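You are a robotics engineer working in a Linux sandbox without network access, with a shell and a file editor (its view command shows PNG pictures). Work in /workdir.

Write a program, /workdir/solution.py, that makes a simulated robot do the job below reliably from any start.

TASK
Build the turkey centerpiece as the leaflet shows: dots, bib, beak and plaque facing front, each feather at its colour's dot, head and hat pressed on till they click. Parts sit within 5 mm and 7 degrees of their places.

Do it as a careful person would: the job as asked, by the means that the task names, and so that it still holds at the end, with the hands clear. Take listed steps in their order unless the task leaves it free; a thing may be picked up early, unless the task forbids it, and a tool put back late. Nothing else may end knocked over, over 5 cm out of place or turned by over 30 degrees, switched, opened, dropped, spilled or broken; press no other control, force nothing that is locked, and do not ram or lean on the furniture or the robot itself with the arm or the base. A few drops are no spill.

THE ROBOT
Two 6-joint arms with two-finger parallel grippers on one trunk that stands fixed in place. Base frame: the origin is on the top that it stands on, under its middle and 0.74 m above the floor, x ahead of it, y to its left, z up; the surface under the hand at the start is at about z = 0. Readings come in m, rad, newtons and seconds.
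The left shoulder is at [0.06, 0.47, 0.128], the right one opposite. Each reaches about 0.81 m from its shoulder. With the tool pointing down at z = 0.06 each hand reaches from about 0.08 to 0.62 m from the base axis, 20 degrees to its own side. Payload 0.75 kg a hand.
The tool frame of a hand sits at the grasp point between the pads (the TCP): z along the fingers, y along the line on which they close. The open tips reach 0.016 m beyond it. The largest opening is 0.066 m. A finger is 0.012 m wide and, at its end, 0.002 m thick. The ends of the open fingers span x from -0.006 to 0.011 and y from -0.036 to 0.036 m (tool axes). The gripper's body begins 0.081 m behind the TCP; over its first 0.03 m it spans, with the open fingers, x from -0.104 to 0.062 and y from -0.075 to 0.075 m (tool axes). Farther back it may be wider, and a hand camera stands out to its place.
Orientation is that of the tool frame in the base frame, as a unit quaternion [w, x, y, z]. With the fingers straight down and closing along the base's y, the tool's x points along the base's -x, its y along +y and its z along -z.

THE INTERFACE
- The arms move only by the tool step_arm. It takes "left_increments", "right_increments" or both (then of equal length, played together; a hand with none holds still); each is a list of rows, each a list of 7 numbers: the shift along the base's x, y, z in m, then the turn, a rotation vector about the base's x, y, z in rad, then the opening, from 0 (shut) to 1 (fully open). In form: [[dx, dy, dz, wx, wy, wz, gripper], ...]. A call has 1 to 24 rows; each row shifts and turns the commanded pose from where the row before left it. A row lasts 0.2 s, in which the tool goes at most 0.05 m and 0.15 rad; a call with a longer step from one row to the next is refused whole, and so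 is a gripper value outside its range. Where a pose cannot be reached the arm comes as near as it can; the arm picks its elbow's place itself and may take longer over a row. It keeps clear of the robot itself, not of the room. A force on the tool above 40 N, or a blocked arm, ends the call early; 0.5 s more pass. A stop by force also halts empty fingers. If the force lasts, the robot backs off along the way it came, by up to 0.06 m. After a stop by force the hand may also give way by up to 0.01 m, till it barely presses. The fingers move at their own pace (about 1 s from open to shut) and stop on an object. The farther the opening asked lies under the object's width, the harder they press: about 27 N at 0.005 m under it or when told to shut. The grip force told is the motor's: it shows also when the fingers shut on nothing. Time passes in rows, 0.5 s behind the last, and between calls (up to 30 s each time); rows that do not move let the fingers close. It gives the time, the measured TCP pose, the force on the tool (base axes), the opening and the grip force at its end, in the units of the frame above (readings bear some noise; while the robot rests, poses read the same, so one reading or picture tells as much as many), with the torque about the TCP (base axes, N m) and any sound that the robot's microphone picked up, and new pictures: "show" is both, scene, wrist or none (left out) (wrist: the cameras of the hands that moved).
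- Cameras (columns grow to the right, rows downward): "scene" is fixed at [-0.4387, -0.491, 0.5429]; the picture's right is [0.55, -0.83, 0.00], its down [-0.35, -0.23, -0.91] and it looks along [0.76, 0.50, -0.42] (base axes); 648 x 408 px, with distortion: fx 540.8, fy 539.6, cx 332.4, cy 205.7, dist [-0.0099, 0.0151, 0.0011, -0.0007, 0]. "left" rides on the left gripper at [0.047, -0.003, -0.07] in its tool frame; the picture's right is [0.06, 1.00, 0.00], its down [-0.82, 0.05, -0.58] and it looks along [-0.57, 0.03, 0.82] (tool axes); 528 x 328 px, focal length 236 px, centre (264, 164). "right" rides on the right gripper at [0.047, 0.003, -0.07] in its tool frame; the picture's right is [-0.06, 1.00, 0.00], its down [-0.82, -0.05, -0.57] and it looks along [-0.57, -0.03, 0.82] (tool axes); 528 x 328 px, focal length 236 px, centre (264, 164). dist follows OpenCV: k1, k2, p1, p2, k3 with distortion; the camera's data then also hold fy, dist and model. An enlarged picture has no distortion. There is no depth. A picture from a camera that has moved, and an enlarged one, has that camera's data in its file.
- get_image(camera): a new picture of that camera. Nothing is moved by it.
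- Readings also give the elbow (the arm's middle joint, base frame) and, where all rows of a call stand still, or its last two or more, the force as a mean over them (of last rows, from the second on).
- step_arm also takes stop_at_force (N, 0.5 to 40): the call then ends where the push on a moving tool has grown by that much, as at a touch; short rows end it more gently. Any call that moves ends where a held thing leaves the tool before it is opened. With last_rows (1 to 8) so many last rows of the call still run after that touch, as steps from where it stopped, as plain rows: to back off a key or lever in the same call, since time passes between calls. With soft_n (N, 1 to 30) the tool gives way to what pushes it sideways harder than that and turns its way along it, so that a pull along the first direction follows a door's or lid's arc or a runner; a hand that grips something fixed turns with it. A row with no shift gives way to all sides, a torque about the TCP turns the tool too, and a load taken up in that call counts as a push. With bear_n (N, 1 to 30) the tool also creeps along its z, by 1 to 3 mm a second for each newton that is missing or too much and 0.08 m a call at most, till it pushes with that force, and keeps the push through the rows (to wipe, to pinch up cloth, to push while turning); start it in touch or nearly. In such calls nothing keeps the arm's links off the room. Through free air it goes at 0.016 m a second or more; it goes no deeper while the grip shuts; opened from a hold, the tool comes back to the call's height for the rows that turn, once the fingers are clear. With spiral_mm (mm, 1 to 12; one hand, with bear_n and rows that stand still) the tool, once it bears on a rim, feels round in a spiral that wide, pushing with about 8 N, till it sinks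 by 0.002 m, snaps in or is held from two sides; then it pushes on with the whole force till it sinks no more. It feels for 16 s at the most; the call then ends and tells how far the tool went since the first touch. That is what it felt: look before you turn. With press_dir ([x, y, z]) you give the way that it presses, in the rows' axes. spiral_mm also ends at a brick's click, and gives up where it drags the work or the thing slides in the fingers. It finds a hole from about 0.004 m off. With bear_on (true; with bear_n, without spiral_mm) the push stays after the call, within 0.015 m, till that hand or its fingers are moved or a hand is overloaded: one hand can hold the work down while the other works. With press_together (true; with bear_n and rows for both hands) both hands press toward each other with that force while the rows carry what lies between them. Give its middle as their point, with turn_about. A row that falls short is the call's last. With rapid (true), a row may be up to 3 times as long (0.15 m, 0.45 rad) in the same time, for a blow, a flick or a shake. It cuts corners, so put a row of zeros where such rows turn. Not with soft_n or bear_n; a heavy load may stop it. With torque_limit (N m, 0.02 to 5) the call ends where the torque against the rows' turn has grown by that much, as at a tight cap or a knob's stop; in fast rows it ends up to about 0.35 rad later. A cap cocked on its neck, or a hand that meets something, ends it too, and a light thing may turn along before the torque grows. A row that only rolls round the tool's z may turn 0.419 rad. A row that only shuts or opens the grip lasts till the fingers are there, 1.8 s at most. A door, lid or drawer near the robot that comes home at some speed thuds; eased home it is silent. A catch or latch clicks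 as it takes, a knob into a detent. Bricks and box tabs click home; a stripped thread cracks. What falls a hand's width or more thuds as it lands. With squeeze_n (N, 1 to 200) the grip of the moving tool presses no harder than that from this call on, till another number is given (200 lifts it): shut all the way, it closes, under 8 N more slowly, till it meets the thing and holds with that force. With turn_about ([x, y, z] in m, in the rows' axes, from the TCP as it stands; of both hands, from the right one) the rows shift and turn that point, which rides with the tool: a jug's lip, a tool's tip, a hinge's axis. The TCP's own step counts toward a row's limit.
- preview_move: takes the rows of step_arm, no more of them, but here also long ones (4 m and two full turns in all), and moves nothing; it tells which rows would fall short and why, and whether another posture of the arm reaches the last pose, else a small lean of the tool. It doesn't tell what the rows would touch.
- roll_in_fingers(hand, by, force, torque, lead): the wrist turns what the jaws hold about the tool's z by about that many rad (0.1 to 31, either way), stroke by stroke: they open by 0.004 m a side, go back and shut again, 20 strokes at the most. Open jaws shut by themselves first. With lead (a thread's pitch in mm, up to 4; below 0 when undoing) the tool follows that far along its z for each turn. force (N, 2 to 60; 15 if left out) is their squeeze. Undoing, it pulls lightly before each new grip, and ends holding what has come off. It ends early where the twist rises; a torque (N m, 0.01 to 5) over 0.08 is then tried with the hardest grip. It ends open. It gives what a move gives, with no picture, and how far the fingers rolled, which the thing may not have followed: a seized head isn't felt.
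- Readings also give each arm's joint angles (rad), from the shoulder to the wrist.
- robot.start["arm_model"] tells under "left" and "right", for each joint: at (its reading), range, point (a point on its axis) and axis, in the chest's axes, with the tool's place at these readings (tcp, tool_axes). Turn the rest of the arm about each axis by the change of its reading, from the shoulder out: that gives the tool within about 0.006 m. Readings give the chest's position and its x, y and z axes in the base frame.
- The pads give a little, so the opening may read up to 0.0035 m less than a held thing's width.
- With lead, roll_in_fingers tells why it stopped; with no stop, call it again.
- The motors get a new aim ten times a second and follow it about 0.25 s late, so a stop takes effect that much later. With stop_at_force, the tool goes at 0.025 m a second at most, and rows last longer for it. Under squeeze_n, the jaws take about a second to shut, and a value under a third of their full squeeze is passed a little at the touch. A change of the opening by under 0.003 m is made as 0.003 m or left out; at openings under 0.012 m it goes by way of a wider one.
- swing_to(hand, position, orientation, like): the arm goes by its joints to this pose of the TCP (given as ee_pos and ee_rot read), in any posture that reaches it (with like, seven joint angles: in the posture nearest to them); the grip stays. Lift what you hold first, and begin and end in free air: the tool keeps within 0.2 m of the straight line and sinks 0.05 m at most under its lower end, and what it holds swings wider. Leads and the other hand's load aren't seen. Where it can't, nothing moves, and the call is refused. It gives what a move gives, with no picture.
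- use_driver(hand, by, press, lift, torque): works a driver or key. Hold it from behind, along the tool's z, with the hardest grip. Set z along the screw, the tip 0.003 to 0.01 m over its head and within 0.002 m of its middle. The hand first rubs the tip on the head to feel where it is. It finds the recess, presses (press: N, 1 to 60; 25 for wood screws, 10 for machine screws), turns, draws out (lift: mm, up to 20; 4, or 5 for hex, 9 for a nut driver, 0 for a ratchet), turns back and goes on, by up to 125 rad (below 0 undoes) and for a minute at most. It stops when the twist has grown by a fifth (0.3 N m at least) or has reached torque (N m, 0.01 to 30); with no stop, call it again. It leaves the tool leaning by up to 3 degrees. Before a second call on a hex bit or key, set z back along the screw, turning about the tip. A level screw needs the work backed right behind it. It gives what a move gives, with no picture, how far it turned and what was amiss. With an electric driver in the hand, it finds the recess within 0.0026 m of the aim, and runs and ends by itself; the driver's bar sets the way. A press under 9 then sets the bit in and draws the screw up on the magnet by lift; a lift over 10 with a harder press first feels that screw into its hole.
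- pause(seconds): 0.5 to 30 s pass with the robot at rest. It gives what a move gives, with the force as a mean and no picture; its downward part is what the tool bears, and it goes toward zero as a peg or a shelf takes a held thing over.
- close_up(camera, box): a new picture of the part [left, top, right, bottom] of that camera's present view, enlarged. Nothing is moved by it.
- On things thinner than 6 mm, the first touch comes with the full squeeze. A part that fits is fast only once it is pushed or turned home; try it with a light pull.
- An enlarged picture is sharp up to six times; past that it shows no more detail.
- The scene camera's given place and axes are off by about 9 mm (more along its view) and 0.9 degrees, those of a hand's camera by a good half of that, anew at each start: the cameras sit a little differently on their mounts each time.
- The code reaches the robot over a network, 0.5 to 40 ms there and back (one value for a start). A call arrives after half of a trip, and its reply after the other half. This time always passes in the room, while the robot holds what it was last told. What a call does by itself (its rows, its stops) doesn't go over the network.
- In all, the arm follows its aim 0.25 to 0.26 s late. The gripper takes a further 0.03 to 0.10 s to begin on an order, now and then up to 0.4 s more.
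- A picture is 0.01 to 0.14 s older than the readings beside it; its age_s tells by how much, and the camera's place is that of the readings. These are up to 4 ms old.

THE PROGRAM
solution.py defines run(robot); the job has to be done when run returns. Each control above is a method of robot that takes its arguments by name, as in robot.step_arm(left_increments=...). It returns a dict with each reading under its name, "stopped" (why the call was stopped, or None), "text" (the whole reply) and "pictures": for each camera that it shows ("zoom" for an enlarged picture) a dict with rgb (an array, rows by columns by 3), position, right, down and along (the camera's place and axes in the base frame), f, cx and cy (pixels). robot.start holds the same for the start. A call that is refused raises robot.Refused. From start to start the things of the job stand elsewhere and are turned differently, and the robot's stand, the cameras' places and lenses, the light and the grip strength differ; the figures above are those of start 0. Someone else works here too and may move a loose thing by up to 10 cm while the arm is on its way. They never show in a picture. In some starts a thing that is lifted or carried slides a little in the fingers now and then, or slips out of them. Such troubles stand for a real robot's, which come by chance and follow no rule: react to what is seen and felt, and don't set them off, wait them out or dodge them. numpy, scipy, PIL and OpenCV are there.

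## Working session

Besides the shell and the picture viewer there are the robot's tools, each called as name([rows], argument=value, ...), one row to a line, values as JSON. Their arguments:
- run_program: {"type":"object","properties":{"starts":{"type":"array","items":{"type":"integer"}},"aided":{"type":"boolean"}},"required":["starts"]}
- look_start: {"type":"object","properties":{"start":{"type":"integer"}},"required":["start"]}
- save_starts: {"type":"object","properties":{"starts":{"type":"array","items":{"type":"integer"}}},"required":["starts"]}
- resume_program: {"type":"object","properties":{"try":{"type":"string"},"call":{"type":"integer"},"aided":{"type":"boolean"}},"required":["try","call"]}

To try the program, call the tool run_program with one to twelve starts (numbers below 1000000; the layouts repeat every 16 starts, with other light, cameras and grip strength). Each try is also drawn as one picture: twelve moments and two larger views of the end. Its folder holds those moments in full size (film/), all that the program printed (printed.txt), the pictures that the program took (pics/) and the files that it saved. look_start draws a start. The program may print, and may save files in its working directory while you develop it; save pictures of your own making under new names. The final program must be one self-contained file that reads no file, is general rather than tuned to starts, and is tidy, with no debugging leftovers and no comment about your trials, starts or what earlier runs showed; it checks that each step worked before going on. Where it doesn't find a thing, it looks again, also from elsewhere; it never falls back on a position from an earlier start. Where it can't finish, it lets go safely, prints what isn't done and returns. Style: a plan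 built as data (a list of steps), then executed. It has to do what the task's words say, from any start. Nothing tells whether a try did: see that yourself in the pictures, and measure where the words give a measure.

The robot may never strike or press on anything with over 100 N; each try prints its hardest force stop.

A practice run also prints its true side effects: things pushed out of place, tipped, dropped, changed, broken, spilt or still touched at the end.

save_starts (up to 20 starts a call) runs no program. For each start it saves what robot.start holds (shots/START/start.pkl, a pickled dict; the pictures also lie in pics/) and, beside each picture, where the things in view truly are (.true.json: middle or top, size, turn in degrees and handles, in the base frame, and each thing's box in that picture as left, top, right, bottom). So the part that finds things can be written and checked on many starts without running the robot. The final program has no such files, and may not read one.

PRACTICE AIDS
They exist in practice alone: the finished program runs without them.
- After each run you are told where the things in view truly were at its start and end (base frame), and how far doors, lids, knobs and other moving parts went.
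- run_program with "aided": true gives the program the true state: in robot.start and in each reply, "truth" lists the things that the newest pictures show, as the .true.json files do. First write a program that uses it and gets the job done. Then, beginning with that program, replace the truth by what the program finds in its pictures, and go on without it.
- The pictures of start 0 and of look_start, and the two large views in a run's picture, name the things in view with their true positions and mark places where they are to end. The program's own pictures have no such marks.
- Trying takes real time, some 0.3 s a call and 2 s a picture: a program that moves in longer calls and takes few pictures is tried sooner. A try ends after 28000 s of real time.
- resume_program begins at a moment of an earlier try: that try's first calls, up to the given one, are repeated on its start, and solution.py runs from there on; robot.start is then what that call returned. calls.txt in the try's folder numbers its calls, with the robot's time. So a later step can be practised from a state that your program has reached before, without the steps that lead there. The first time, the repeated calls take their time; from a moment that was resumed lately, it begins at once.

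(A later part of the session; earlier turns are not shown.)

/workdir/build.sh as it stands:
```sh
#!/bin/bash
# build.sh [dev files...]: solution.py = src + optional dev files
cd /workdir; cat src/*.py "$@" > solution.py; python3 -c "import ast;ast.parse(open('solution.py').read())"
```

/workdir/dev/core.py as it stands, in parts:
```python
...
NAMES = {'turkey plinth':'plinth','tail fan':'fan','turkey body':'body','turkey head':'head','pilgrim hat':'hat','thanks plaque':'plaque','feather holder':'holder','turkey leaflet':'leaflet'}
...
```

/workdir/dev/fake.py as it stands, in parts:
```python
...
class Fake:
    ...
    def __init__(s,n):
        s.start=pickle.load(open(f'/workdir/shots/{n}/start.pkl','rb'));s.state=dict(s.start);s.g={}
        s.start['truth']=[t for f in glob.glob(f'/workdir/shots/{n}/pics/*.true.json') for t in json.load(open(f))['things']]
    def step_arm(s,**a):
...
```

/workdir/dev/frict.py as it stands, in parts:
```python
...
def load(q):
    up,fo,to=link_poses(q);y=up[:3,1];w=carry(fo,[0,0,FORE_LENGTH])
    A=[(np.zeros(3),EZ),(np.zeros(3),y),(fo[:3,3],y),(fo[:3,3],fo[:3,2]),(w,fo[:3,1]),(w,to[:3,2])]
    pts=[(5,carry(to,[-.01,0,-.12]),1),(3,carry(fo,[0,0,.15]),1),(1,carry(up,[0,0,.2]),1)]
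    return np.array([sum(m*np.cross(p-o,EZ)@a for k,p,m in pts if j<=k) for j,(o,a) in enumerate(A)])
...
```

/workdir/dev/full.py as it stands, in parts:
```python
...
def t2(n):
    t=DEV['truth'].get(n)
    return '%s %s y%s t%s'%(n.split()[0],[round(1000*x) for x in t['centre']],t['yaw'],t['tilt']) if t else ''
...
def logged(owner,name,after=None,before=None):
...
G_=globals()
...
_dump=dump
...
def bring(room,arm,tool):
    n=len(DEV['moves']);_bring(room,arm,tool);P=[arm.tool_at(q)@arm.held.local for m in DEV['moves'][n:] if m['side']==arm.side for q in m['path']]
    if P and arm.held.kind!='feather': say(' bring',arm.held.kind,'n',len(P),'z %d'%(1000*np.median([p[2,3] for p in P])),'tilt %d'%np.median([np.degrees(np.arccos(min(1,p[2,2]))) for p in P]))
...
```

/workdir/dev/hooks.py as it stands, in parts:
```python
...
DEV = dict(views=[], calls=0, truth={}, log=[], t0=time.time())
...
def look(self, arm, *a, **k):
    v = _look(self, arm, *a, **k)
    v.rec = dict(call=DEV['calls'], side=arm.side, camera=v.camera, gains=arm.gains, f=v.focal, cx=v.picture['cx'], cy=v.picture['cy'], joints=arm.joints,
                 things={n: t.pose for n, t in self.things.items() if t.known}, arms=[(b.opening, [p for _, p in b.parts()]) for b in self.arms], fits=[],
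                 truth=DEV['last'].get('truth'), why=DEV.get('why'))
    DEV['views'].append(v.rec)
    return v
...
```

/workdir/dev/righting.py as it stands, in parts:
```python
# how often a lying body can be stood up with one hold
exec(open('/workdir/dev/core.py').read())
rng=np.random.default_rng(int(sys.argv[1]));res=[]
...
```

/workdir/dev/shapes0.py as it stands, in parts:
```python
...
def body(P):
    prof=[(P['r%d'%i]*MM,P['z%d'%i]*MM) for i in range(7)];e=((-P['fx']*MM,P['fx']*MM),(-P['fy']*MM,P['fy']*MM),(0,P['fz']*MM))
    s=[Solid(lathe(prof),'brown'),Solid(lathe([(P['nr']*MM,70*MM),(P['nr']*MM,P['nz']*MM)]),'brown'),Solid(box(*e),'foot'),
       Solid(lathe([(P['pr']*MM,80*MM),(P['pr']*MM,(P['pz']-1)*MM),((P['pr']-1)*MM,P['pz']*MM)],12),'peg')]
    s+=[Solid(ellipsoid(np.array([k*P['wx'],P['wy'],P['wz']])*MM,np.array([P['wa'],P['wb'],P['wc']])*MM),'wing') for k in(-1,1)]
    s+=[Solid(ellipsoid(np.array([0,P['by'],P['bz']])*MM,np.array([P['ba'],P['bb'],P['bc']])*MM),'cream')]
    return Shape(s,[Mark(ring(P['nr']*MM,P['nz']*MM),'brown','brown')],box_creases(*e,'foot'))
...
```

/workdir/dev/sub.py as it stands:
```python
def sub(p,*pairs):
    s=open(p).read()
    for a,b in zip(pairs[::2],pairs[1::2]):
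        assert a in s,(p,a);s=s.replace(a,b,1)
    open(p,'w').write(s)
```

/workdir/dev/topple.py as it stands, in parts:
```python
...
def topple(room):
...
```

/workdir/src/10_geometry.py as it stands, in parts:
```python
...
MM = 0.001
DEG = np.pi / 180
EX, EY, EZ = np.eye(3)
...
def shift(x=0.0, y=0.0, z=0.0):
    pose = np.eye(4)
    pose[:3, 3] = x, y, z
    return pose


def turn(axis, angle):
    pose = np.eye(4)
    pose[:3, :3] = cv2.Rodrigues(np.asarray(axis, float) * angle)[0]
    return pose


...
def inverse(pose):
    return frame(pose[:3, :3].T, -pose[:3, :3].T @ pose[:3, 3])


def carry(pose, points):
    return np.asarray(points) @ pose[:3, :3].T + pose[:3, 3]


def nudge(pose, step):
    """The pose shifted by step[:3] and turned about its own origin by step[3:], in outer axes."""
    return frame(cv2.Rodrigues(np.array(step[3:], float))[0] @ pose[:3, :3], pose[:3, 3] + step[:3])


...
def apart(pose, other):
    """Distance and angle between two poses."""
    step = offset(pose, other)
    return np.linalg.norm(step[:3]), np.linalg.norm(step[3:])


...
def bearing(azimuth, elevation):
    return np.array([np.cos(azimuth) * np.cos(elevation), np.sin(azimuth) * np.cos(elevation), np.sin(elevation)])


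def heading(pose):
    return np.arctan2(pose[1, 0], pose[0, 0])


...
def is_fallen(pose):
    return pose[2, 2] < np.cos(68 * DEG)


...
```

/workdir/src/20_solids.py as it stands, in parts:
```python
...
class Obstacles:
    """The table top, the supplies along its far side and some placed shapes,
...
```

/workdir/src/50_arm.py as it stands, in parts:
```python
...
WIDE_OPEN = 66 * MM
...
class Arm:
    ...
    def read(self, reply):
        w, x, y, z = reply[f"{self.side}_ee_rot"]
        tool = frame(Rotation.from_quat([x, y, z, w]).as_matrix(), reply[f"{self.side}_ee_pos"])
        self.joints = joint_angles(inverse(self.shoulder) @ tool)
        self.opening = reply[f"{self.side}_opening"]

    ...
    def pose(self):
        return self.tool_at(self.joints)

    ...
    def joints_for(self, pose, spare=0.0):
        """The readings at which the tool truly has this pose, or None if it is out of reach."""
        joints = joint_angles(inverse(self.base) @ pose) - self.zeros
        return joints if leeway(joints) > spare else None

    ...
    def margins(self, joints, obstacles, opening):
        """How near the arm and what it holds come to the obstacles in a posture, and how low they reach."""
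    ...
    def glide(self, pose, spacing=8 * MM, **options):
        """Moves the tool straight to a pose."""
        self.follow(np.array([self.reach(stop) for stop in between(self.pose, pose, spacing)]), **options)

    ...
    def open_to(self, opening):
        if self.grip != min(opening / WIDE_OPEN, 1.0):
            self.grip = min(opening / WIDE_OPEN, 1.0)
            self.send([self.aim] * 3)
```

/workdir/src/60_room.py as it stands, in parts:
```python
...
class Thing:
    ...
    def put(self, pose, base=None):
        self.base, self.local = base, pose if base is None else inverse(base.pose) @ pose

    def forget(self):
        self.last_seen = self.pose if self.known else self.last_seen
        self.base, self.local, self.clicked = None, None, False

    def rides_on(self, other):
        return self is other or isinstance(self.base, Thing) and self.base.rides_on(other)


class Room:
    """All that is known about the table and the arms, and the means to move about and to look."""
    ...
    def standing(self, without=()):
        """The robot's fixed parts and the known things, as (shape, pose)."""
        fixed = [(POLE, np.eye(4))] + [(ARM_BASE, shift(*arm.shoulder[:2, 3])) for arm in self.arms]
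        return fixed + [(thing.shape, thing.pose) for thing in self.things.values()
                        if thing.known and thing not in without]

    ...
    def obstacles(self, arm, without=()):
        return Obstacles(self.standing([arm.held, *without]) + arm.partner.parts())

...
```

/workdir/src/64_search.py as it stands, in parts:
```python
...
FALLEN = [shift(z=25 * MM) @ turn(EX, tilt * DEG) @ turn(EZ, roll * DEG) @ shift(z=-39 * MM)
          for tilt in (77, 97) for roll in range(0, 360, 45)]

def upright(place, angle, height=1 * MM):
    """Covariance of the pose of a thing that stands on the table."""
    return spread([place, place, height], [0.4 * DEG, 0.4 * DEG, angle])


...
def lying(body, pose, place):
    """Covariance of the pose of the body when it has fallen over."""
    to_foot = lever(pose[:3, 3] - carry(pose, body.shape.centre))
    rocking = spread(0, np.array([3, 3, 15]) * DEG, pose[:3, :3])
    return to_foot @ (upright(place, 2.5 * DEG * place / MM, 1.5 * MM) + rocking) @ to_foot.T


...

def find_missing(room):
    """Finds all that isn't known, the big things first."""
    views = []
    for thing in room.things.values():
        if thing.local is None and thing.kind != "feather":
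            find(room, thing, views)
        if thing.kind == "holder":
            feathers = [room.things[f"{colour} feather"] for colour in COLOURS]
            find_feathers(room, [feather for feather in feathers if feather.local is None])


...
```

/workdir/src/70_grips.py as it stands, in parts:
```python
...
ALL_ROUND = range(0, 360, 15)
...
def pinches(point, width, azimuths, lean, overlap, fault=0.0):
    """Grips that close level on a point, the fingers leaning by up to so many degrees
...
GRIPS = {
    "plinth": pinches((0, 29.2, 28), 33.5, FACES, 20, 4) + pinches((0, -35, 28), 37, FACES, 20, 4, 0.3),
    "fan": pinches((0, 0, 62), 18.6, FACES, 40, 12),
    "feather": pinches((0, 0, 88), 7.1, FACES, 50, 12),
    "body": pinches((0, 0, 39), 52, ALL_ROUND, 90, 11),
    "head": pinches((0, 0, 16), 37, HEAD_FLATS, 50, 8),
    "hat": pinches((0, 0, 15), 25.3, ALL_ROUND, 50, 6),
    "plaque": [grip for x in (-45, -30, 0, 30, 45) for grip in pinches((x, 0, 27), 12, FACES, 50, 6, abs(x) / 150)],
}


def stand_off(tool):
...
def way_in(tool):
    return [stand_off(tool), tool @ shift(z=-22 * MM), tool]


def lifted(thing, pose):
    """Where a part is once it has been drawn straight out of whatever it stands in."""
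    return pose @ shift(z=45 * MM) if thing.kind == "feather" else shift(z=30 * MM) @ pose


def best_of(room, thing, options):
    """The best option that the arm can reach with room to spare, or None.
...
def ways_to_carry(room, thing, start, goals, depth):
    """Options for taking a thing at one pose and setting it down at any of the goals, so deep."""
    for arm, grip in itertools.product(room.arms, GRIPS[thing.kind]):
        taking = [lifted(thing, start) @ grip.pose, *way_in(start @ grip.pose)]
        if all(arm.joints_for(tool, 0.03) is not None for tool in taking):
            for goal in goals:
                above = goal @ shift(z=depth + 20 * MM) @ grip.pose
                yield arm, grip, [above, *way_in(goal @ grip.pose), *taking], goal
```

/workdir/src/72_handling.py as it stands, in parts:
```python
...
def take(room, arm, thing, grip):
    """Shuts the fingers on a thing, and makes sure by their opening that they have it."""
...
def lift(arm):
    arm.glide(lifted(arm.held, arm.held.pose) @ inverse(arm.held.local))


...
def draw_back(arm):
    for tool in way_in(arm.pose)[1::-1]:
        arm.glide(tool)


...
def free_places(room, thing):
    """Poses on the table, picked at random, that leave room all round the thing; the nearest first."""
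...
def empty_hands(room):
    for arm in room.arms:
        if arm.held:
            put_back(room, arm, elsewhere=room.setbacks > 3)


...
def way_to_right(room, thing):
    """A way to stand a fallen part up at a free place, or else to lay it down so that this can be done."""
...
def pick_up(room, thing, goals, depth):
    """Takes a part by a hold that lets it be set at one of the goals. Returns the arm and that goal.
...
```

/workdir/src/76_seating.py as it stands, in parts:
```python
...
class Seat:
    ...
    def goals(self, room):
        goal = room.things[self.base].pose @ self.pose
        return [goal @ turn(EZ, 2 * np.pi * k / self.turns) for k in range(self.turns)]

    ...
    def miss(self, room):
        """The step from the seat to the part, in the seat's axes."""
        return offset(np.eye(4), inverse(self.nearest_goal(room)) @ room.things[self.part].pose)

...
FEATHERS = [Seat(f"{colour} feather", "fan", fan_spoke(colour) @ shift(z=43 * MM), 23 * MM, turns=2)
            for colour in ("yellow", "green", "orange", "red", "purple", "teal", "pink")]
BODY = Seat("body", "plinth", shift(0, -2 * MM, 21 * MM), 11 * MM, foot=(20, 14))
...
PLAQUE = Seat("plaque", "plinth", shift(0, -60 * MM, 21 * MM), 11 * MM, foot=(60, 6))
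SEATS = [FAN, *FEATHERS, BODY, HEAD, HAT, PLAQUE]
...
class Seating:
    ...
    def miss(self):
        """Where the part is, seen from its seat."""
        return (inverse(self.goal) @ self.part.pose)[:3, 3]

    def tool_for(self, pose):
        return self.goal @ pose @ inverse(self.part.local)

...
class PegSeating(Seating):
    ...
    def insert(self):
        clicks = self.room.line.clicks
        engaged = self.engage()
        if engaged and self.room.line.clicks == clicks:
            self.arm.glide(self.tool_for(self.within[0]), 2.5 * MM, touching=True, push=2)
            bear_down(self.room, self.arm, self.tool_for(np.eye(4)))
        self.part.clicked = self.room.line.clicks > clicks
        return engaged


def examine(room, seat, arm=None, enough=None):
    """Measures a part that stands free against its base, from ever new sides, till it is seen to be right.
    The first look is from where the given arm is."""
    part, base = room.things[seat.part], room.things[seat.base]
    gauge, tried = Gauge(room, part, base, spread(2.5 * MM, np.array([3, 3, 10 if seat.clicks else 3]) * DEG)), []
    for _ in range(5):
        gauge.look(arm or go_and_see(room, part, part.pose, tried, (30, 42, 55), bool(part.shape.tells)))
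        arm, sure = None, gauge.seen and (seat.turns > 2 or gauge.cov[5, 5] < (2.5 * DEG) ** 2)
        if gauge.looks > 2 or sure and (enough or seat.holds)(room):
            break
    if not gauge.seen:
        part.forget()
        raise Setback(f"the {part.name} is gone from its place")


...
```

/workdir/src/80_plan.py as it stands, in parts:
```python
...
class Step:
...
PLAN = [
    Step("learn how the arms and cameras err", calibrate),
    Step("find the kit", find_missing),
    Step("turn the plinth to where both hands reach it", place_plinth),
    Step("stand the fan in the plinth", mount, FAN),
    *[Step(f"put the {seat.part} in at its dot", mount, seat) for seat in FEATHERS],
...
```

```bash
cd /workdir && cat > dev/scene.py <<'E'
# dev: rebuilds the believed room from the last view of a run
exec(open('/workdir/dev/core.py').read())
def room_of(run,start):
    st=pickle.load(open(f'/workdir/shots/{start%16}/start.pkl','rb'));room=Room(type('R',(),dict(start=st)))
    recs=pickle.load(open(f'/workdir/runs/{run}/views.pkl','rb'))
    for n,P in recs[-1]['things'].items(): room.things[n].put(P)
    for a in room.arms: a.joints=a.rest
    return room,recs
E
python3 - <<'E'
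exec(open('/workdir/dev/scene.py').read())
room,recs=room_of('043_start126',126)
b=room.things['body'];f=max(recs[-1]['fits'],key=lambda f:f[5]);b.put(f[3]);print(b.pose,b.middle,f[5])
ob=Obstacles(room.standing([b]))
for a in room.arms:
    ok=[]
    for g in GRIPS['body']:
        tools=[lifted(b,b.pose)@g.pose,*way_in(b.pose@g.pose)]
        Q=[a.joints_for(t,.03) for t in tools]
        if all(q is not None for q in Q):
            gap=min(a.margins(q,ob,g.gape)[0] for q in Q)
            if gap>-.004: ok.append((gap,g))
    print(a.side,len(ok))
    for gap,g in ok: print('   gap %.1f'%(gap/MM),'z in body',g.pose[:3,2],'y in body',g.pose[:3,1],'z world',(b.pose@g.pose)[:3,2],'y world',(b.pose@g.pose)[:3,1])
E
```

```text
[[ 0.63  0.08  0.78  0.5 ]
 [-0.77  0.24  0.59 -0.03]
 [-0.14 -0.97  0.22  0.01]
 [ 0.    0.    0.    1.  ]] [ 0.54 -0.01  0.02] 0.7553971314888108
left 0
right 0
```

```bash
cd /workdir && cat > dev/righting.py <<'E'
# how often a lying body can be taken at all, for several sets of grips
exec(open('/workdir/dev/core.py').read())
rng=np.random.default_rng(int(sys.argv[1]));res=[]
SETS=[pinches((0,0,39),52,ALL_ROUND,l,o) for l,o in((90,11),(130,11),(150,11),(150,6))]
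for n in range(16):
    st=pickle.load(open(f'/workdir/shots/{n}/start.pkl','rb'));room=Room(type('R',(),dict(start=st)))
    T={NAMES.get(t['name'],t['name']):t for f in glob.glob(f'/workdir/shots/{n}/pics/*.true.json') for t in json.load(open(f))['things']}
    for k in ('leaflet','holder','plaque','head','hat','body'):
        if k in T: room.things[k].put(shift(*T[k]['centre'][:2])@turn(EZ,T[k]['yaw']*DEG))
    pl=room.things['plinth'];pl.put(shift(.304,.051)@turn(EZ,31*DEG))
    for s in SEATS[:8]: room.things[s.part].put(s.goals(room)[0],room.things[s.base])
    b=room.things['body']
    if not b.known: continue
    home=b.pose[:2,3];ob=Obstacles(room.standing([b]))
    for k in range(10):
        while True:
            p=home+bearing(rng.uniform(0,6.3),0)[:2]*rng.uniform(.04,.11)
            P=shift(*p)@turn(EZ,rng.uniform(-3.2,3.2))@FALLEN[rng.integers(len(FALLEN))]
            S=carry(P,b.shape.skin);S[:,2]=np.maximum(S[:,2],.01)
            if ob.gap(S)>0: break
        b.put(P);r=[]
        for G in SETS:
            G=[g for g in G if abs((P@g.pose)[2,1])<.6 and (P@g.pose)[2,2]<-.2]
            r.append(best_of(room,b,[(a,g,[lifted(b,P)@g.pose,*way_in(P@g.pose)]) for a in room.arms for g in G]) is not None)
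        res.append(r)
        if not any(r): print(n,p,'axis',P[:3,2],'gap %.0f'%(1000*ob.gap(np.c_[S[:,:2],np.maximum(S[:,2],.02)])))
res=np.array(res);print(res.mean(0),(res[:,2]|res[:,3]).mean(),len(res))
E
time python3 dev/righting.py 1
```

```text
[0.92 0.98 0.98 1.  ] 1.0 150
real	0m47.670s
user	0m42.102s
sys	0m5.711s
```

```bash
cd /workdir && grep -n "is_fallen" src/*.py dev/*.py | cut -c1-170; sed -n 88,103p src/10_geometry.py; sed -n 1,20p src/10_geometry.py
```

```text
src/10_geometry.py:100:def is_fallen(pose):
src/72_handling.py:13:    cov = lying(thing, thing.pose, doubt) if is_fallen(thing.pose) else upright(doubt, 3 * DEG)
src/72_handling.py:155:    if is_fallen(thing.home):  # which side is its front may not have shown while it lay
src/72_handling.py:176:    for place in itertools.chain([] if elsewhere or is_fallen(thing.home) else [thing.home], free_places(room, thing)):
src/72_handling.py:217:        if not is_fallen(thing.pose):
src/72_handling.py:228:        if arm.grips and max(eases) > 0 and room.setbacks != 3 and not is_fallen(thing.home):
src/72_handling.py:231:    if is_fallen(thing.pose):
dev/topple.py:5:    if is_fallen(body.pose): return
    return np.array([np.cos(azimuth) * np.cos(elevation), np.sin(azimuth) * np.cos(elevation), np.sin(elevation)])


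def heading(pose):
    return np.arctan2(pose[1, 0], pose[0, 0])


def level(pose):
    """The pose stood upright on the table."""
    return shift(*pose[:2, 3]) @ turn(EZ, heading(pose))


def is_fallen(pose):
    return pose[2, 2] < np.cos(68 * DEG)


"""Builds the turkey centerpiece with two arms.

The hand cameras find the kit by fitting models of its parts to their pictures. One arm carries a part to its
seat while the other watches, so that the part is lined up with what it goes into and not with the arm's readings.
The job itself is the list PLAN at the end of this file; each step checks its result and is tried afresh if it fails.
"""
import itertools
from contextlib import suppress
from dataclasses import dataclass, field, replace
from functools import cached_property, lru_cache

import cv2
import numpy as np
from scipy.optimize import least_squares, linear_sum_assignment
from scipy.spatial import ConvexHull
from scipy.spatial.distance import cdist
from scipy.spatial.transform import Rotation

MM = 0.001
DEG = np.pi / 180
```

```bash
cd /workdir && python3 - <<'E'
import pickle
log,truth=pickle.load(open('runs/043_start123/log.pkl','rb'))
for j in [*range(537,562),*range(574,588),*range(611,624)]:
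    n,a,r=log[j]
    if n in('close_up','get_image'): continue
    print(j+1,n,len(a.get('right_increments',[])),r.get('right_ee_pos'),r.get('right_opening'),r.get('right_ft_force'),(r.get('stopped') or '')[:20],r.get('heard'),[ (t['name'][-4:],[round(1000*x) for x in t['centre']],t['tilt']) for t in r.get('truth',[]) or [] if ('hat' in t['name'] or 'head' in t['name']) and j<600 or j>600 and ('plaque' in t['name'] or 'plinth' in t['name'])])
E
```

```text
539 step_arm 4 [0.2814, 0.0242, 0.1767] 0.0241 [0.7, 2.1, -1.2]  None [('head', [282, 29, 126], 0), (' hat', [278, 35, 166], 1)]
540 step_arm 4 [0.2814, 0.0226, 0.176] 0.0241 [-1.1, -1.4, -1.6]  None [('head', [282, 29, 126], 0), (' hat', [278, 34, 165], 1)]
541 step_arm 4 [0.2821, 0.0214, 0.1748] 0.0241 [-1.3, -3.5, -2.1]  None [('head', [282, 29, 126], 0), (' hat', [278, 33, 164], 1)]
542 step_arm 4 [0.2822, 0.0222, 0.1747] 0.0241 [-3.7, -6.9, -3.6]  None [('head', [282, 29, 126], 0), (' hat', [279, 34, 164], 1)]
543 step_arm 4 [0.2828, 0.0218, 0.1737] 0.0241 [-2.5, -3.3, -2.3]  None [('head', [282, 29, 126], 0), (' hat', [279, 33, 163], 1)]
544 step_arm 6 [0.2838, 0.0217, 0.1667] 0.0241 [-2.6, -2.9, -1.8]  None [('head', [282, 29, 126], 0), (' hat', [280, 33, 156], 0)]
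545 step_arm 4 [0.2833, 0.0205, 0.1665] 0.0241 [-4.3, -7.1, -2.6]  None [('head', [282, 28, 126], 1), (' hat', [280, 32, 156], 0)]
546 step_arm 4 [0.2843, 0.0211, 0.1662] 0.0241 [-0.7, -0.4, 2.5]  None [('head', [282, 29, 126], 1), (' hat', [281, 33, 155], 0)]
547 step_arm 4 [0.2843, 0.0212, 0.1666] 0.0241 [-0.7, -1.7, 0.4]  None [('head', [282, 29, 126], 1), (' hat', [281, 33, 156], 0)]
548 step_arm 4 [0.2853, 0.0232, 0.172] 0.0241 [2.8, 4.3, 3.9]  None [('head', [282, 29, 126], 0), (' hat', [282, 35, 161], 1)]
549 step_arm 4 [0.2848, 0.023, 0.1719] 0.0241 [-1.2, -1.0, 5.2]  None [('head', [282, 29, 126], 0), (' hat', [281, 35, 161], 2)]
550 step_arm 4 [0.2849, 0.0231, 0.1718] 0.0241 [-2.0, -3.9, 8.3]  None [('head', [281, 29, 126], 0), (' hat', [281, 35, 161], 1)]
551 step_arm 4 [0.2856, 0.0233, 0.1713] 0.0241 [1.0, 4.0, 15.7]  None [('head', [282, 29, 126], 0), (' hat', [282, 35, 161], 1)]
552 step_arm 4 [0.2852, 0.0229, 0.1711] 0.0241 [-0.8, 0.6, 16.9]  None [('head', [281, 29, 126], 1), (' hat', [281, 35, 161], 1)]
553 step_arm 4 [0.2851, 0.0225, 0.1709] 0.0241 [-0.7, -0.2, 20.8]  None [('head', [281, 29, 126], 1), (' hat', [282, 35, 161], 2)]
554 step_arm 4 [0.2853, 0.0226, 0.1707] 0.0241 [0.1, 1.7, 26.4]  None [('head', [282, 29, 126], 0), (' hat', [282, 35, 161], 2)]
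555 step_arm 4 [0.2853, 0.0224, 0.1705] 0.0241 [-0.8, -1.1, 29.5]  None [('head', [281, 29, 126], 1), (' hat', [282, 35, 161], 3)]
556 step_arm 4 [0.2853, 0.0225, 0.1704] 0.0241 [-0.7, -1.4, 33.1]  None [('head', [281, 29, 126], 1), (' hat', [282, 35, 161], 3)]
557 step_arm 4 [0.2855, 0.0239, 0.1706] 0.0245 [2.5, 3.8, 3.2] stopped in row 3 (ri None [('head', [282, 30, 126], 0), (' hat', [282, 36, 161], 3)]
558 swing_to 0 [0.2855, 0.0238, 0.1706] 0.0245 [3.0, 4.6, 1.8]  None [('head', [282, 30, 126], 0), (' hat', [282, 36, 161], 3)]
559 step_arm 0 [0.2855, 0.0235, 0.1706] 0.0245 [2.3, 3.1, 2.1]  None [('head', [282, 29, 126], 0), (' hat', [282, 36, 161], 3)]
560 step_arm 0 [0.2855, 0.0235, 0.1707] 0.0245 [2.2, 3.9, 1.0]  None [('head', [282, 29, 126], 0), (' hat', [282, 36, 161], 3)]
561 pause 0 [0.2855, 0.0234, 0.1707] 0.0245 [2.4, 2.9, 1.6]  None [('head', [282, 29, 126], 0), (' hat', [282, 36, 161], 3)]
562 step_arm 7 [0.2854, 0.023, 0.2122] 0.0241 [0.6, 0.7, -1.1]  None [('head', [282, 29, 126], 0), (' hat', [282, 35, 203], 2)]
575 step_arm 5 [0.2744, 0.0249, 0.1725] 0.0241 [0.5, -1.5, -1.3]  None [('head', [282, 29, 126], 0), (' hat', [280, 34, 166], 0)]
576 step_arm 4 [0.2754, 0.0245, 0.1701] 0.0241 [0.5, 0.9, 0.6]  None [('head', [282, 29, 126], 0), (' hat', [281, 34, 164], 1)]
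577 step_arm 4 [0.2732, 0.0252, 0.1698] 0.0241 [0.0, -0.2, -0.3]  None [('head', [282, 29, 126], 0), (' hat', [278, 34, 163], 1)]
578 step_arm 4 [0.2736, 0.0248, 0.17] 0.0241 [-2.0, -4.7, -2.5]  None [('head', [282, 29, 126], 0), (' hat', [279, 34, 164], 1)]
579 step_arm 6 [0.2738, 0.0255, 0.1619] 0.0241 [1.7, 8.0, 3.9]  None [('head', [281, 30, 126], 0), (' hat', [279, 34, 155], 1)]
580 step_arm 4 [0.2735, 0.0251, 0.162] 0.0241 [1.8, 5.7, 3.8]  None [('head', [281, 29, 126], 0), (' hat', [279, 34, 156], 1)]
581 step_arm 4 [0.2741, 0.0249, 0.1618] 0.0241 [2.7, 5.4, 5.3]  None [('head', [282, 29, 126], 0), (' hat', [279, 34, 155], 1)]
582 step_arm 4 [0.2741, 0.0237, 0.1621] 0.0241 [-0.7, -4.8, -1.7]  None [('head', [281, 29, 126], 0), (' hat', [279, 33, 156], 1)]
583 step_arm 4 [0.2741, 0.0241, 0.1633] 0.0241 [1.8, 1.4, 0.5]  None [('head', [282, 29, 126], 0), (' hat', [279, 33, 157], 1)]
584 step_arm 4 [0.2747, 0.0249, 0.1609] 0.0241 [2.0, 6.8, 7.1]  snap [('head', [282, 30, 126], 0), (' hat', [280, 34, 154], 0)]
585 step_arm 4 [0.2744, 0.0251, 0.1614] 0.0241 [-0.2, 1.3, -0.5]  None [('head', [281, 30, 127], 0), (' hat', [279, 34, 155], 0)]
586 step_arm 3 [0.2749, 0.0252, 0.1616] 0.0413 [1.9, 3.8, 1.5]  None [('head', [282, 30, 126], 0), (' hat', [280, 34, 154], 0)]
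587 step_arm 6 [0.2675, 0.0231, 0.1823] 0.0413 [2.6, 6.1, 1.3]  None [('head', [282, 30, 126], 0), (' hat', [280, 34, 154], 0)]
588 step_arm 8 [0.2582, 0.0186, 0.22] 0.0413 [2.0, 4.3, 2.1]  None [('head', [282, 30, 126], 0), (' hat', [280, 34, 154], 0)]
612 step_arm 5 [0.2825, -0.0348, 0.0735] 0.0109 [2.6, 7.7, -1.1]  None [('inth', [279, 36, 16], 0), ('aque', [314, -15, 60], 13)]
613 step_arm 4 [0.2783, -0.0354, 0.0707] 0.0109 [-0.1, -1.0, -1.2]  None [('inth', [279, 36, 16], 0), ('aque', [309, -16, 57], 13)]
614 step_arm 9 [0.2734, -0.0348, 0.0628] 0.0109 [2.0, -1.8, -0.3]  None [('inth', [279, 36, 16], 0), ('aque', [305, -16, 50], 14)]
615 step_arm 20 [0.2774, -0.041, 0.0631] 0.0109 [3.2, 1.5, 4.4]  None [('inth', [279, 36, 16], 0), ('aque', [306, -19, 48], 3)]
616 step_arm 7 [0.2773, -0.041, 0.0598] 0.0109 [-0.2, -6.3, 1.3]  None [('inth', [279, 36, 16], 0), ('aque', [306, -19, 45], 5)]
617 step_arm 6 [0.2772, -0.0408, 0.0585] 0.0109 [-1.5, -2.6, 7.5]  None [('inth', [279, 36, 16], 0), ('aque', [306, -18, 45], 6)]
618 step_arm 7 [0.2775, -0.0406, 0.0584] 0.0109 [-1.9, -2.0, 5.6]  None [('inth', [279, 36, 16], 0), ('aque', [306, -18, 45], 6)]
619 step_arm 8 [0.2784, -0.0398, 0.0582] 0.0109 [-2.6, -5.8, 10.9]  None [('inth', [279, 37, 16], 0), ('aque', [307, -17, 45], 6)]
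620 step_arm 24 [0.2789, -0.0403, 0.0577] 0.0109 [2.5, 4.0, 5.7]  None [('inth', [279, 37, 16], 0), ('aque', [307, -17, 47], 8)]
621 step_arm 6 [0.2796, -0.0394, 0.0569] 0.0109 [-1.8, -5.4, 2.1]  None [('inth', [279, 37, 16], 0), ('aque', [308, -17, 45], 6)]
622 step_arm 6 [0.2794, -0.0392, 0.0569] 0.0109 [0.9, -1.9, 0.9]  None [('inth', [279, 37, 16], 0), ('aque', [308, -17, 45], 6)]
623 step_arm 3 [0.2785, -0.0395, 0.0567] 0.028 [-0.1, -1.0, 0.2]  None [('inth', [279, 37, 16], 0), ('aque', [307, -16, 45], 6)]
624 step_arm 6 [0.2717, -0.0434, 0.079] 0.028 [0.5, 0.5, -0.5]  None [('inth', [279, 37, 16], 0), ('aque', [307, -16, 45], 6)]
```

```bash
cd /workdir && python3 - <<'E'
exec(open('/workdir/dev/sub.py').read())
sub('src/10_geometry.py','''def is_fallen(pose):
    return pose[2, 2] < np.cos(68 * DEG)


''','')
sub('src/64_search.py','''def upright(place, angle, height=1 * MM):
''','''def is_fallen(thing, pose):
    return thing.kind == "body" and pose[2, 2] < 0.5


def upright(place, angle, height=1 * MM):
''','''def find_missing(room):
''','''def find_in_seat(room, seat):
    """Looks for a lost part in its seat, if it was last seen close to that."""
    part, base = room.things[seat.part], room.things[seat.base]
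    if part.local is None and part.last_seen is not None and base.rides_on(room.things["plinth"]):
        goal = min(seat.goals(room), key=lambda goal: apart(goal, part.last_seen)[1])
        if apart(goal, part.last_seen)[0] < 70 * MM:
            part.put(goal, base)
            try:
                examine(room, seat)
            except Setback:
                part.forget()


def find_missing(room):
''','''        if thing.kind == "holder":
''','''        if thing.kind == "plinth":
            for seat in SEATS:
                find_in_seat(room, seat)
        if thing.kind == "holder":
''')
sub('src/70_grips.py','''"body": pinches((0, 0, 39), 52, ALL_ROUND, 90, 11),''','''"body": pinches((0, 0, 39), 52, ALL_ROUND, 60, 11),''',
'''abs(x) / 150)],
}
''','''abs(x) / 150)],
}
FALLEN_GRIPS = pinches((0, 0, 39), 52, ALL_ROUND, 130, 11) + pinches((0, 0, 39), 52, ALL_ROUND, 130, 6, 1)
''','''    for arm, grip in itertools.product(room.arms, GRIPS[thing.kind]):
''','''    grips = GRIPS[thing.kind]
    if is_fallen(thing, start):
        grips = [grip for grip in FALLEN_GRIPS if start[2] @ grip.pose[:, 2] < -0.55]
    for arm, grip in itertools.product(room.arms, grips):
''')
sub('src/72_handling.py','''    cov = lying(thing, thing.pose, doubt) if is_fallen(thing.pose) else upright(doubt, 3 * DEG)
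''','''    cov = lying(thing, thing.pose, doubt) if is_fallen(thing, thing.pose) else upright(doubt, 3 * DEG)
''','''    if is_fallen(thing.home):  #''','''    if is_fallen(thing, thing.home):  #''',
'''    for place in itertools.chain([] if elsewhere or is_fallen(thing.home) else [thing.home], free_places(room, thing)):
''','''    homes = [] if elsewhere or is_fallen(thing, thing.home) else [thing.home]
    for place in itertools.chain(homes, free_places(room, thing)):
''','''        if not is_fallen(thing.pose):''','''        if not is_fallen(thing, thing.pose):''',
'''and not is_fallen(thing.home):''','''and not is_fallen(thing, thing.home):''','''    if is_fallen(thing.pose):
''','''    if is_fallen(thing, thing.pose):
''')
sub('src/76_seating.py','''            self.arm.glide(self.tool_for(self.within[0]), 2.5 * MM, touching=True, push=2)
''','''            height = min(self.miss[2], self.within[0][2, 3])
            self.arm.glide(self.tool_for(shift(z=height)), 2.5 * MM, touching=True, push=2)
''','''        if gauge.looks > 2 or sure and (enough or seat.holds)(room):
''','''        cocked = seat.foot and np.linalg.norm(seat.miss(room)[3:5]) > 2.5 * DEG
        if gauge.looks > 2 or sure and not cocked and (enough or seat.holds)(room):
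''')
sub('dev/topple.py','is_fallen(body.pose)','is_fallen(body,body.pose)')
E
grep -n "home" src/*.py | cut -c1-170
python3 - <<'E'
exec(open('/workdir/dev/scene.py').read())
room,recs=room_of('043_start126',126)
b=room.things['body'];f=max(recs[-1]['fits'],key=lambda f:f[5]);b.put(f[3])
for k in range(3):
    t=time.time();arm,g,_,goal=way_to_right(room,b);print(arm.side,g.fault,(b.pose@g.pose)[:3,2],goal[:3,3],goal[:3,2],time.time()-t)
    b.put(goal)
    if not is_fallen(b,goal): break
E
```

```text
src/60_room.py:14:        self.base = self.local = self.last_seen = self.home = None
src/72_handling.py:38:        thing.home = thing.pose
src/72_handling.py:77:    feather.home = shift(z=in_slot[2, 3] - SLOT_MIDDLE) @ level(in_slot)
src/72_handling.py:78:    if apart(feather.pose, feather.home)[1] > 3 * DEG:
src/72_handling.py:79:        arm.glide(feather.home @ arm.hold.pose, 2.5 * MM, touching=True)
src/72_handling.py:155:    if is_fallen(thing, thing.home):  # which side is its front may not have shown while it lay
src/72_handling.py:175:        return set_down(room, arm, thing.home, room.things["holder"])
src/72_handling.py:176:    homes = [] if elsewhere or is_fallen(thing, thing.home) else [thing.home]
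src/72_handling.py:177:    for place in itertools.chain(homes, free_places(room, thing)):
src/72_handling.py:229:        if arm.grips and max(eases) > 0 and room.setbacks != 3 and not is_fallen(thing, thing.home):
src/76_seating.py:143:            self.push_home()
src/76_seating.py:146:    def push_home(self):
src/76_seating.py:265:        seating.push_home()
src/77_pressing.py:11:    """Takes hold of a part that is on its peg, sets it straight, and if need be presses it home."""
src/77_pressing.py:24:    """Turns the head by its cheeks till the beak is to the front, and presses it home by its peg."""
src/77_pressing.py:39:    raise Setback("the head does not click home with its beak to the front")
src/77_pressing.py:55:        raise Setback("the hat does not click home")
src/78_plinth.py:17:        thing.put(thing.home)
src/80_plan.py:55:    Step("press the head home", press_head, HEAD),
src/80_plan.py:57:    Step("press the hat home", press_hat, HAT),
right 1.4938271604938274 [ 0.34  0.43 -0.83] [ 0.42 -0.03  0.01] [ 0.92 -0.31  0.22] 5.896394491195679
right 1.6049382716049383 [-0.08  0.17 -0.98] [ 0.45 -0.04  0.  ] [0. 0. 1.] 0.2868988513946533
```

```bash
cd /workdir && python3 - <<'E'
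exec(open('/workdir/dev/sub.py').read())
sub('src/72_handling.py','''    for place in itertools.chain(homes, free_places(room, thing)):
''','''    for place in itertools.chain(homes, free_places(room, thing), [thing.home]):
''')
E
./build.sh dev/hooks.py dev/full.py; timeout 200 python3 dev/fake.py 14 | tail -3 | cut -c1-200
```

```text
Setback at 'press the hat home': the hat does not click home.
The turkey is built.
BAD **fan 448.8/-115/0 **yel 315.1/63/0 **gre 195.4/63/-20 **ora 403.3/63/-20 **red 326.9/63/-40 **pur 431.9/63/-60 **tea 335.9/63/-40 **pin 244.9/63/-60 **bod 232.0/20/0 **hea 259.3/-115/0 **hat 445.
```

run_program(starts=[126,123], aided=true)

```text
start 126: the program ran to its end; ended at 1415 s after 657 calls; force stops 0; side effects: none; picture: runs/044_start126/film.png
truly, at the start (base frame, m): turkey plinth middle [0.242, 0.034, 0.016], turned 35.0 degrees; tail fan middle [0.469, -0.286, 0.041], turned -80.0 degrees; purple feather middle [0.423, 0.352, 0.066], turned -82.0 degrees; red feather middle [0.338, 0.309, 0.066], turned -82.0 degrees; orange feather middle [0.321, 0.432, 0.066], turned -82.0 degrees; yellow feather middle [0.432, 0.291, 0.066], turned -82.0 degrees; green feather middle [0.347, 0.248, 0.066], turned -82.0 degrees; teal feather middle [0.414, 0.414, 0.066], turned -82.0 degrees; pink feather middle [0.33, 0.37, 0.066], turned -82.0 degrees; turkey body middle [0.465, 0.097, 0.045], turned 55.0 degrees; thanks plaque middle [0.253, -0.287, 0.018], turned -117.0 degrees; turkey head middle [0.347, -0.186, 0.021], turned -80.0 degrees; pilgrim hat middle [0.407, -0.357, 0.014], turned -84.0 degrees; feather holder middle [0.379, 0.346, 0.013], turned -82.0 degrees; turkey leaflet middle [0.682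, 0.333, 0.133], turned -84.0 degrees
truly, at the end (base frame, m): turkey plinth middle [0.308, 0.045, 0.016], turned 30.0 degrees; tail fan middle [0.279, 0.093, 0.062], turned 30.0 degrees; purple feather middle [0.201, 0.047, 0.087], turned -150.0 degrees; red feather middle [0.22, 0.059, 0.115], turned -150.0 degrees; orange feather middle [0.247, 0.074, 0.133], turned -150.0 degrees; yellow feather middle [0.281, 0.094, 0.14], turned 30.0 degrees; green feather middle [0.311, 0.114, 0.134], turned 30.0 degrees; teal feather middle [0.338, 0.128, 0.115], turned 30.0 degrees; pink feather middle [0.358, 0.139, 0.087], turned 30.0 degrees; turkey body middle [0.309, 0.043, 0.066], turned 30.0 degrees; thanks plaque middle [0.338, -0.006, 0.039], turned 30.0 degrees; turkey head middle [0.311, 0.039, 0.126], turned 30.0 degrees; pilgrim hat middle [0.309, 0.043, 0.154], turned 117.0 degrees; feather holder middle [0.378, 0.346, 0.013], turned -82.0 degrees
The turkey is built.
OK fan 1.1/0/0 yel 1.2/0/3 gre 3.1/0/3 ora 3.3/0/3 red 3.4/0/3 pur 3.2/0/3 tea 1.9/0/3 pin 2.0/0/3 bod 0.5/0/0 hea 0.5/0/0 hat 0.3/0/0 pla 1.0/0/0

start 123: the program ran to its end; ended at 1384 s after 618 calls; force stops 0; side effects: none; picture: runs/044_start123/film.png
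truly, at the start (base frame, m): turkey plinth middle [0.385, 0.011, 0.016], turned -77.0 degrees; tail fan middle [0.503, -0.245, 0.041], turned -59.0 degrees; purple feather middle [0.344, 0.302, 0.066], turned -72.0 degrees; red feather middle [0.269, 0.244, 0.066], turned -72.0 degrees; orange feather middle [0.23, 0.362, 0.066], turned -72.0 degrees; yellow feather middle [0.364, 0.243, 0.066], turned -72.0 degrees; green feather middle [0.288, 0.185, 0.066], turned -72.0 degrees; teal feather middle [0.325, 0.361, 0.066], turned -72.0 degrees; pink feather middle [0.249, 0.303, 0.066], turned -72.0 degrees; turkey body middle [0.302, -0.232, 0.045], turned 175.0 degrees; thanks plaque middle [0.175, -0.262, 0.018], turned -77.0 degrees; turkey head middle [0.262, -0.351, 0.021], turned -50.0 degrees; pilgrim hat middle [0.399, -0.365, 0.014], turned 63.0 degrees; feather holder middle [0.302, 0.288, 0.013], turned -72.0 degrees; turkey leaflet middle [0.659, 0.281, 0.133], turned -88.0 degrees
truly, at the end (base frame, m): turkey plinth middle [0.278, 0.035, 0.016], turned 24.0 degrees; tail fan middle [0.255, 0.086, 0.062], turned 24.0 degrees; purple feather middle [0.172, 0.049, 0.087], turned -156.0 degrees; red feather middle [0.192, 0.058, 0.115], turned -156.0 degrees; orange feather middle [0.22, 0.071, 0.133], turned 24.0 degrees; yellow feather middle [0.257, 0.087, 0.14], turned 24.0 degrees; green feather middle [0.289, 0.101, 0.133], turned 24.0 degrees; teal feather middle [0.317, 0.114, 0.115], turned 24.0 degrees; pink feather middle [0.337, 0.123, 0.087], turned 24.0 degrees; turkey body middle [0.278, 0.033, 0.066], turned 24.0 degrees; thanks plaque middle [0.302, -0.02, 0.039], turned 24.0 degrees; turkey head middle [0.28, 0.029, 0.126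], turned 24.0 degrees; feather holder middle [0.301, 0.288, 0.013], turned -72.0 degrees
The turkey is built.
OK fan 0.3/0/0 yel 2.0/0/3 gre 1.9/0/3 ora 3.3/0/3 red 3.4/0/3 pur 2.7/0/3 tea 2.0/0/3 pin 1.6/0/3 bod 1.1/0/0 hea 0.9/0/0 hat 0.8/0/0 pla 0.4/0/0
```

```bash
cd /workdir && cat > dev/lost.py <<'E'
# dev: forgets seated parts, and topples the body at the far side, to try the recovery
RNG=np.random.default_rng(7)
def lose(name,at=None):
    def f(room):
        if room.setbacks: return find_missing(room)
        t=room.things[name];t.forget()
        if at: t.last_seen=shift(z=25*MM)@at.goals(room)[0]
        n=DEV['calls'];find_missing(room);print(' lost',name,'->',t.base and t.base.name,(t.middle*1000).round(),t2(name),DEV['calls']-n,'calls')
    return Step('lose '+name,f)
def topple(room):
    find_missing(room);body=room.things['body']
    if is_fallen(body,body.pose): return
    if body.base not in room.arms:
        far=lambda P:min(np.linalg.norm(P[:2,3]-a.shoulder[:2,3]) for a in room.arms)
        for place in free_places(room,body):
            if far(place)>.6:
                o=best_of(room,body,ways_to_carry(room,body,body.pose,[place],0))
                if o: break
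        arm,grip,_,goal=o;take(room,arm,body,grip);lift(arm);bring(room,arm,shift(z=30*MM)@goal@inverse(body.local))
    arm=body.base;ob=room.obstacles(arm)
    for _ in range(400):
        tool=nudge(body.pose,np.r_[0,0,-8*MM,bearing(RNG.uniform(0,6.3),0)*45*DEG])@inverse(body.local)
        q=arm.joints_for(tool,.05)
        if q is not None and arm.margins(q,ob,WIDE_OPEN)[0]>6*MM and all(arm.joints_for(t,.02) is not None for t in way_in(tool)): break
    arm.glide(tool);arm.held=None;body.forget();arm.open_to(WIDE_OPEN);draw_back(arm);room.look(arm);print('toppled',t2('body'))
def right(room):
    find_missing(room);body=room.things['body'];print('  found tilt %.0f'%np.degrees(np.arccos(min(1,body.pose[2,2]))),t2('body'))
    arm,_=pick_up(room,body,BODY.goals(room),BODY.depth);room.look(arm);print('  held',t2('body'),'believed yaw %.0f'%(heading(body.pose)/DEG))
def back(room): empty_hands(room)
PLAN[:]=[*PLAN[:4],lose('fan'),PLAN[4],lose('yellow feather'),lose('green feather',FEATHERS[1]),lose('plaque',PLAQUE),lose('body',BODY),
         *[Step('topple',topple),Step('right',right),Step('back',back)]*2,Step('body',mount,BODY),lose('body'),Step('plaque',mount,PLAQUE),lose('plaque'),PLAN[-1]]
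logged(G_,'identify_fallen',lambda r,room,t,g:(' fallen?',g[:2,3],r,t2('body')))
def dump(): _dump()
E
./build.sh dev/hooks.py dev/full.py dev/lost.py
```

```text
(no output)
```

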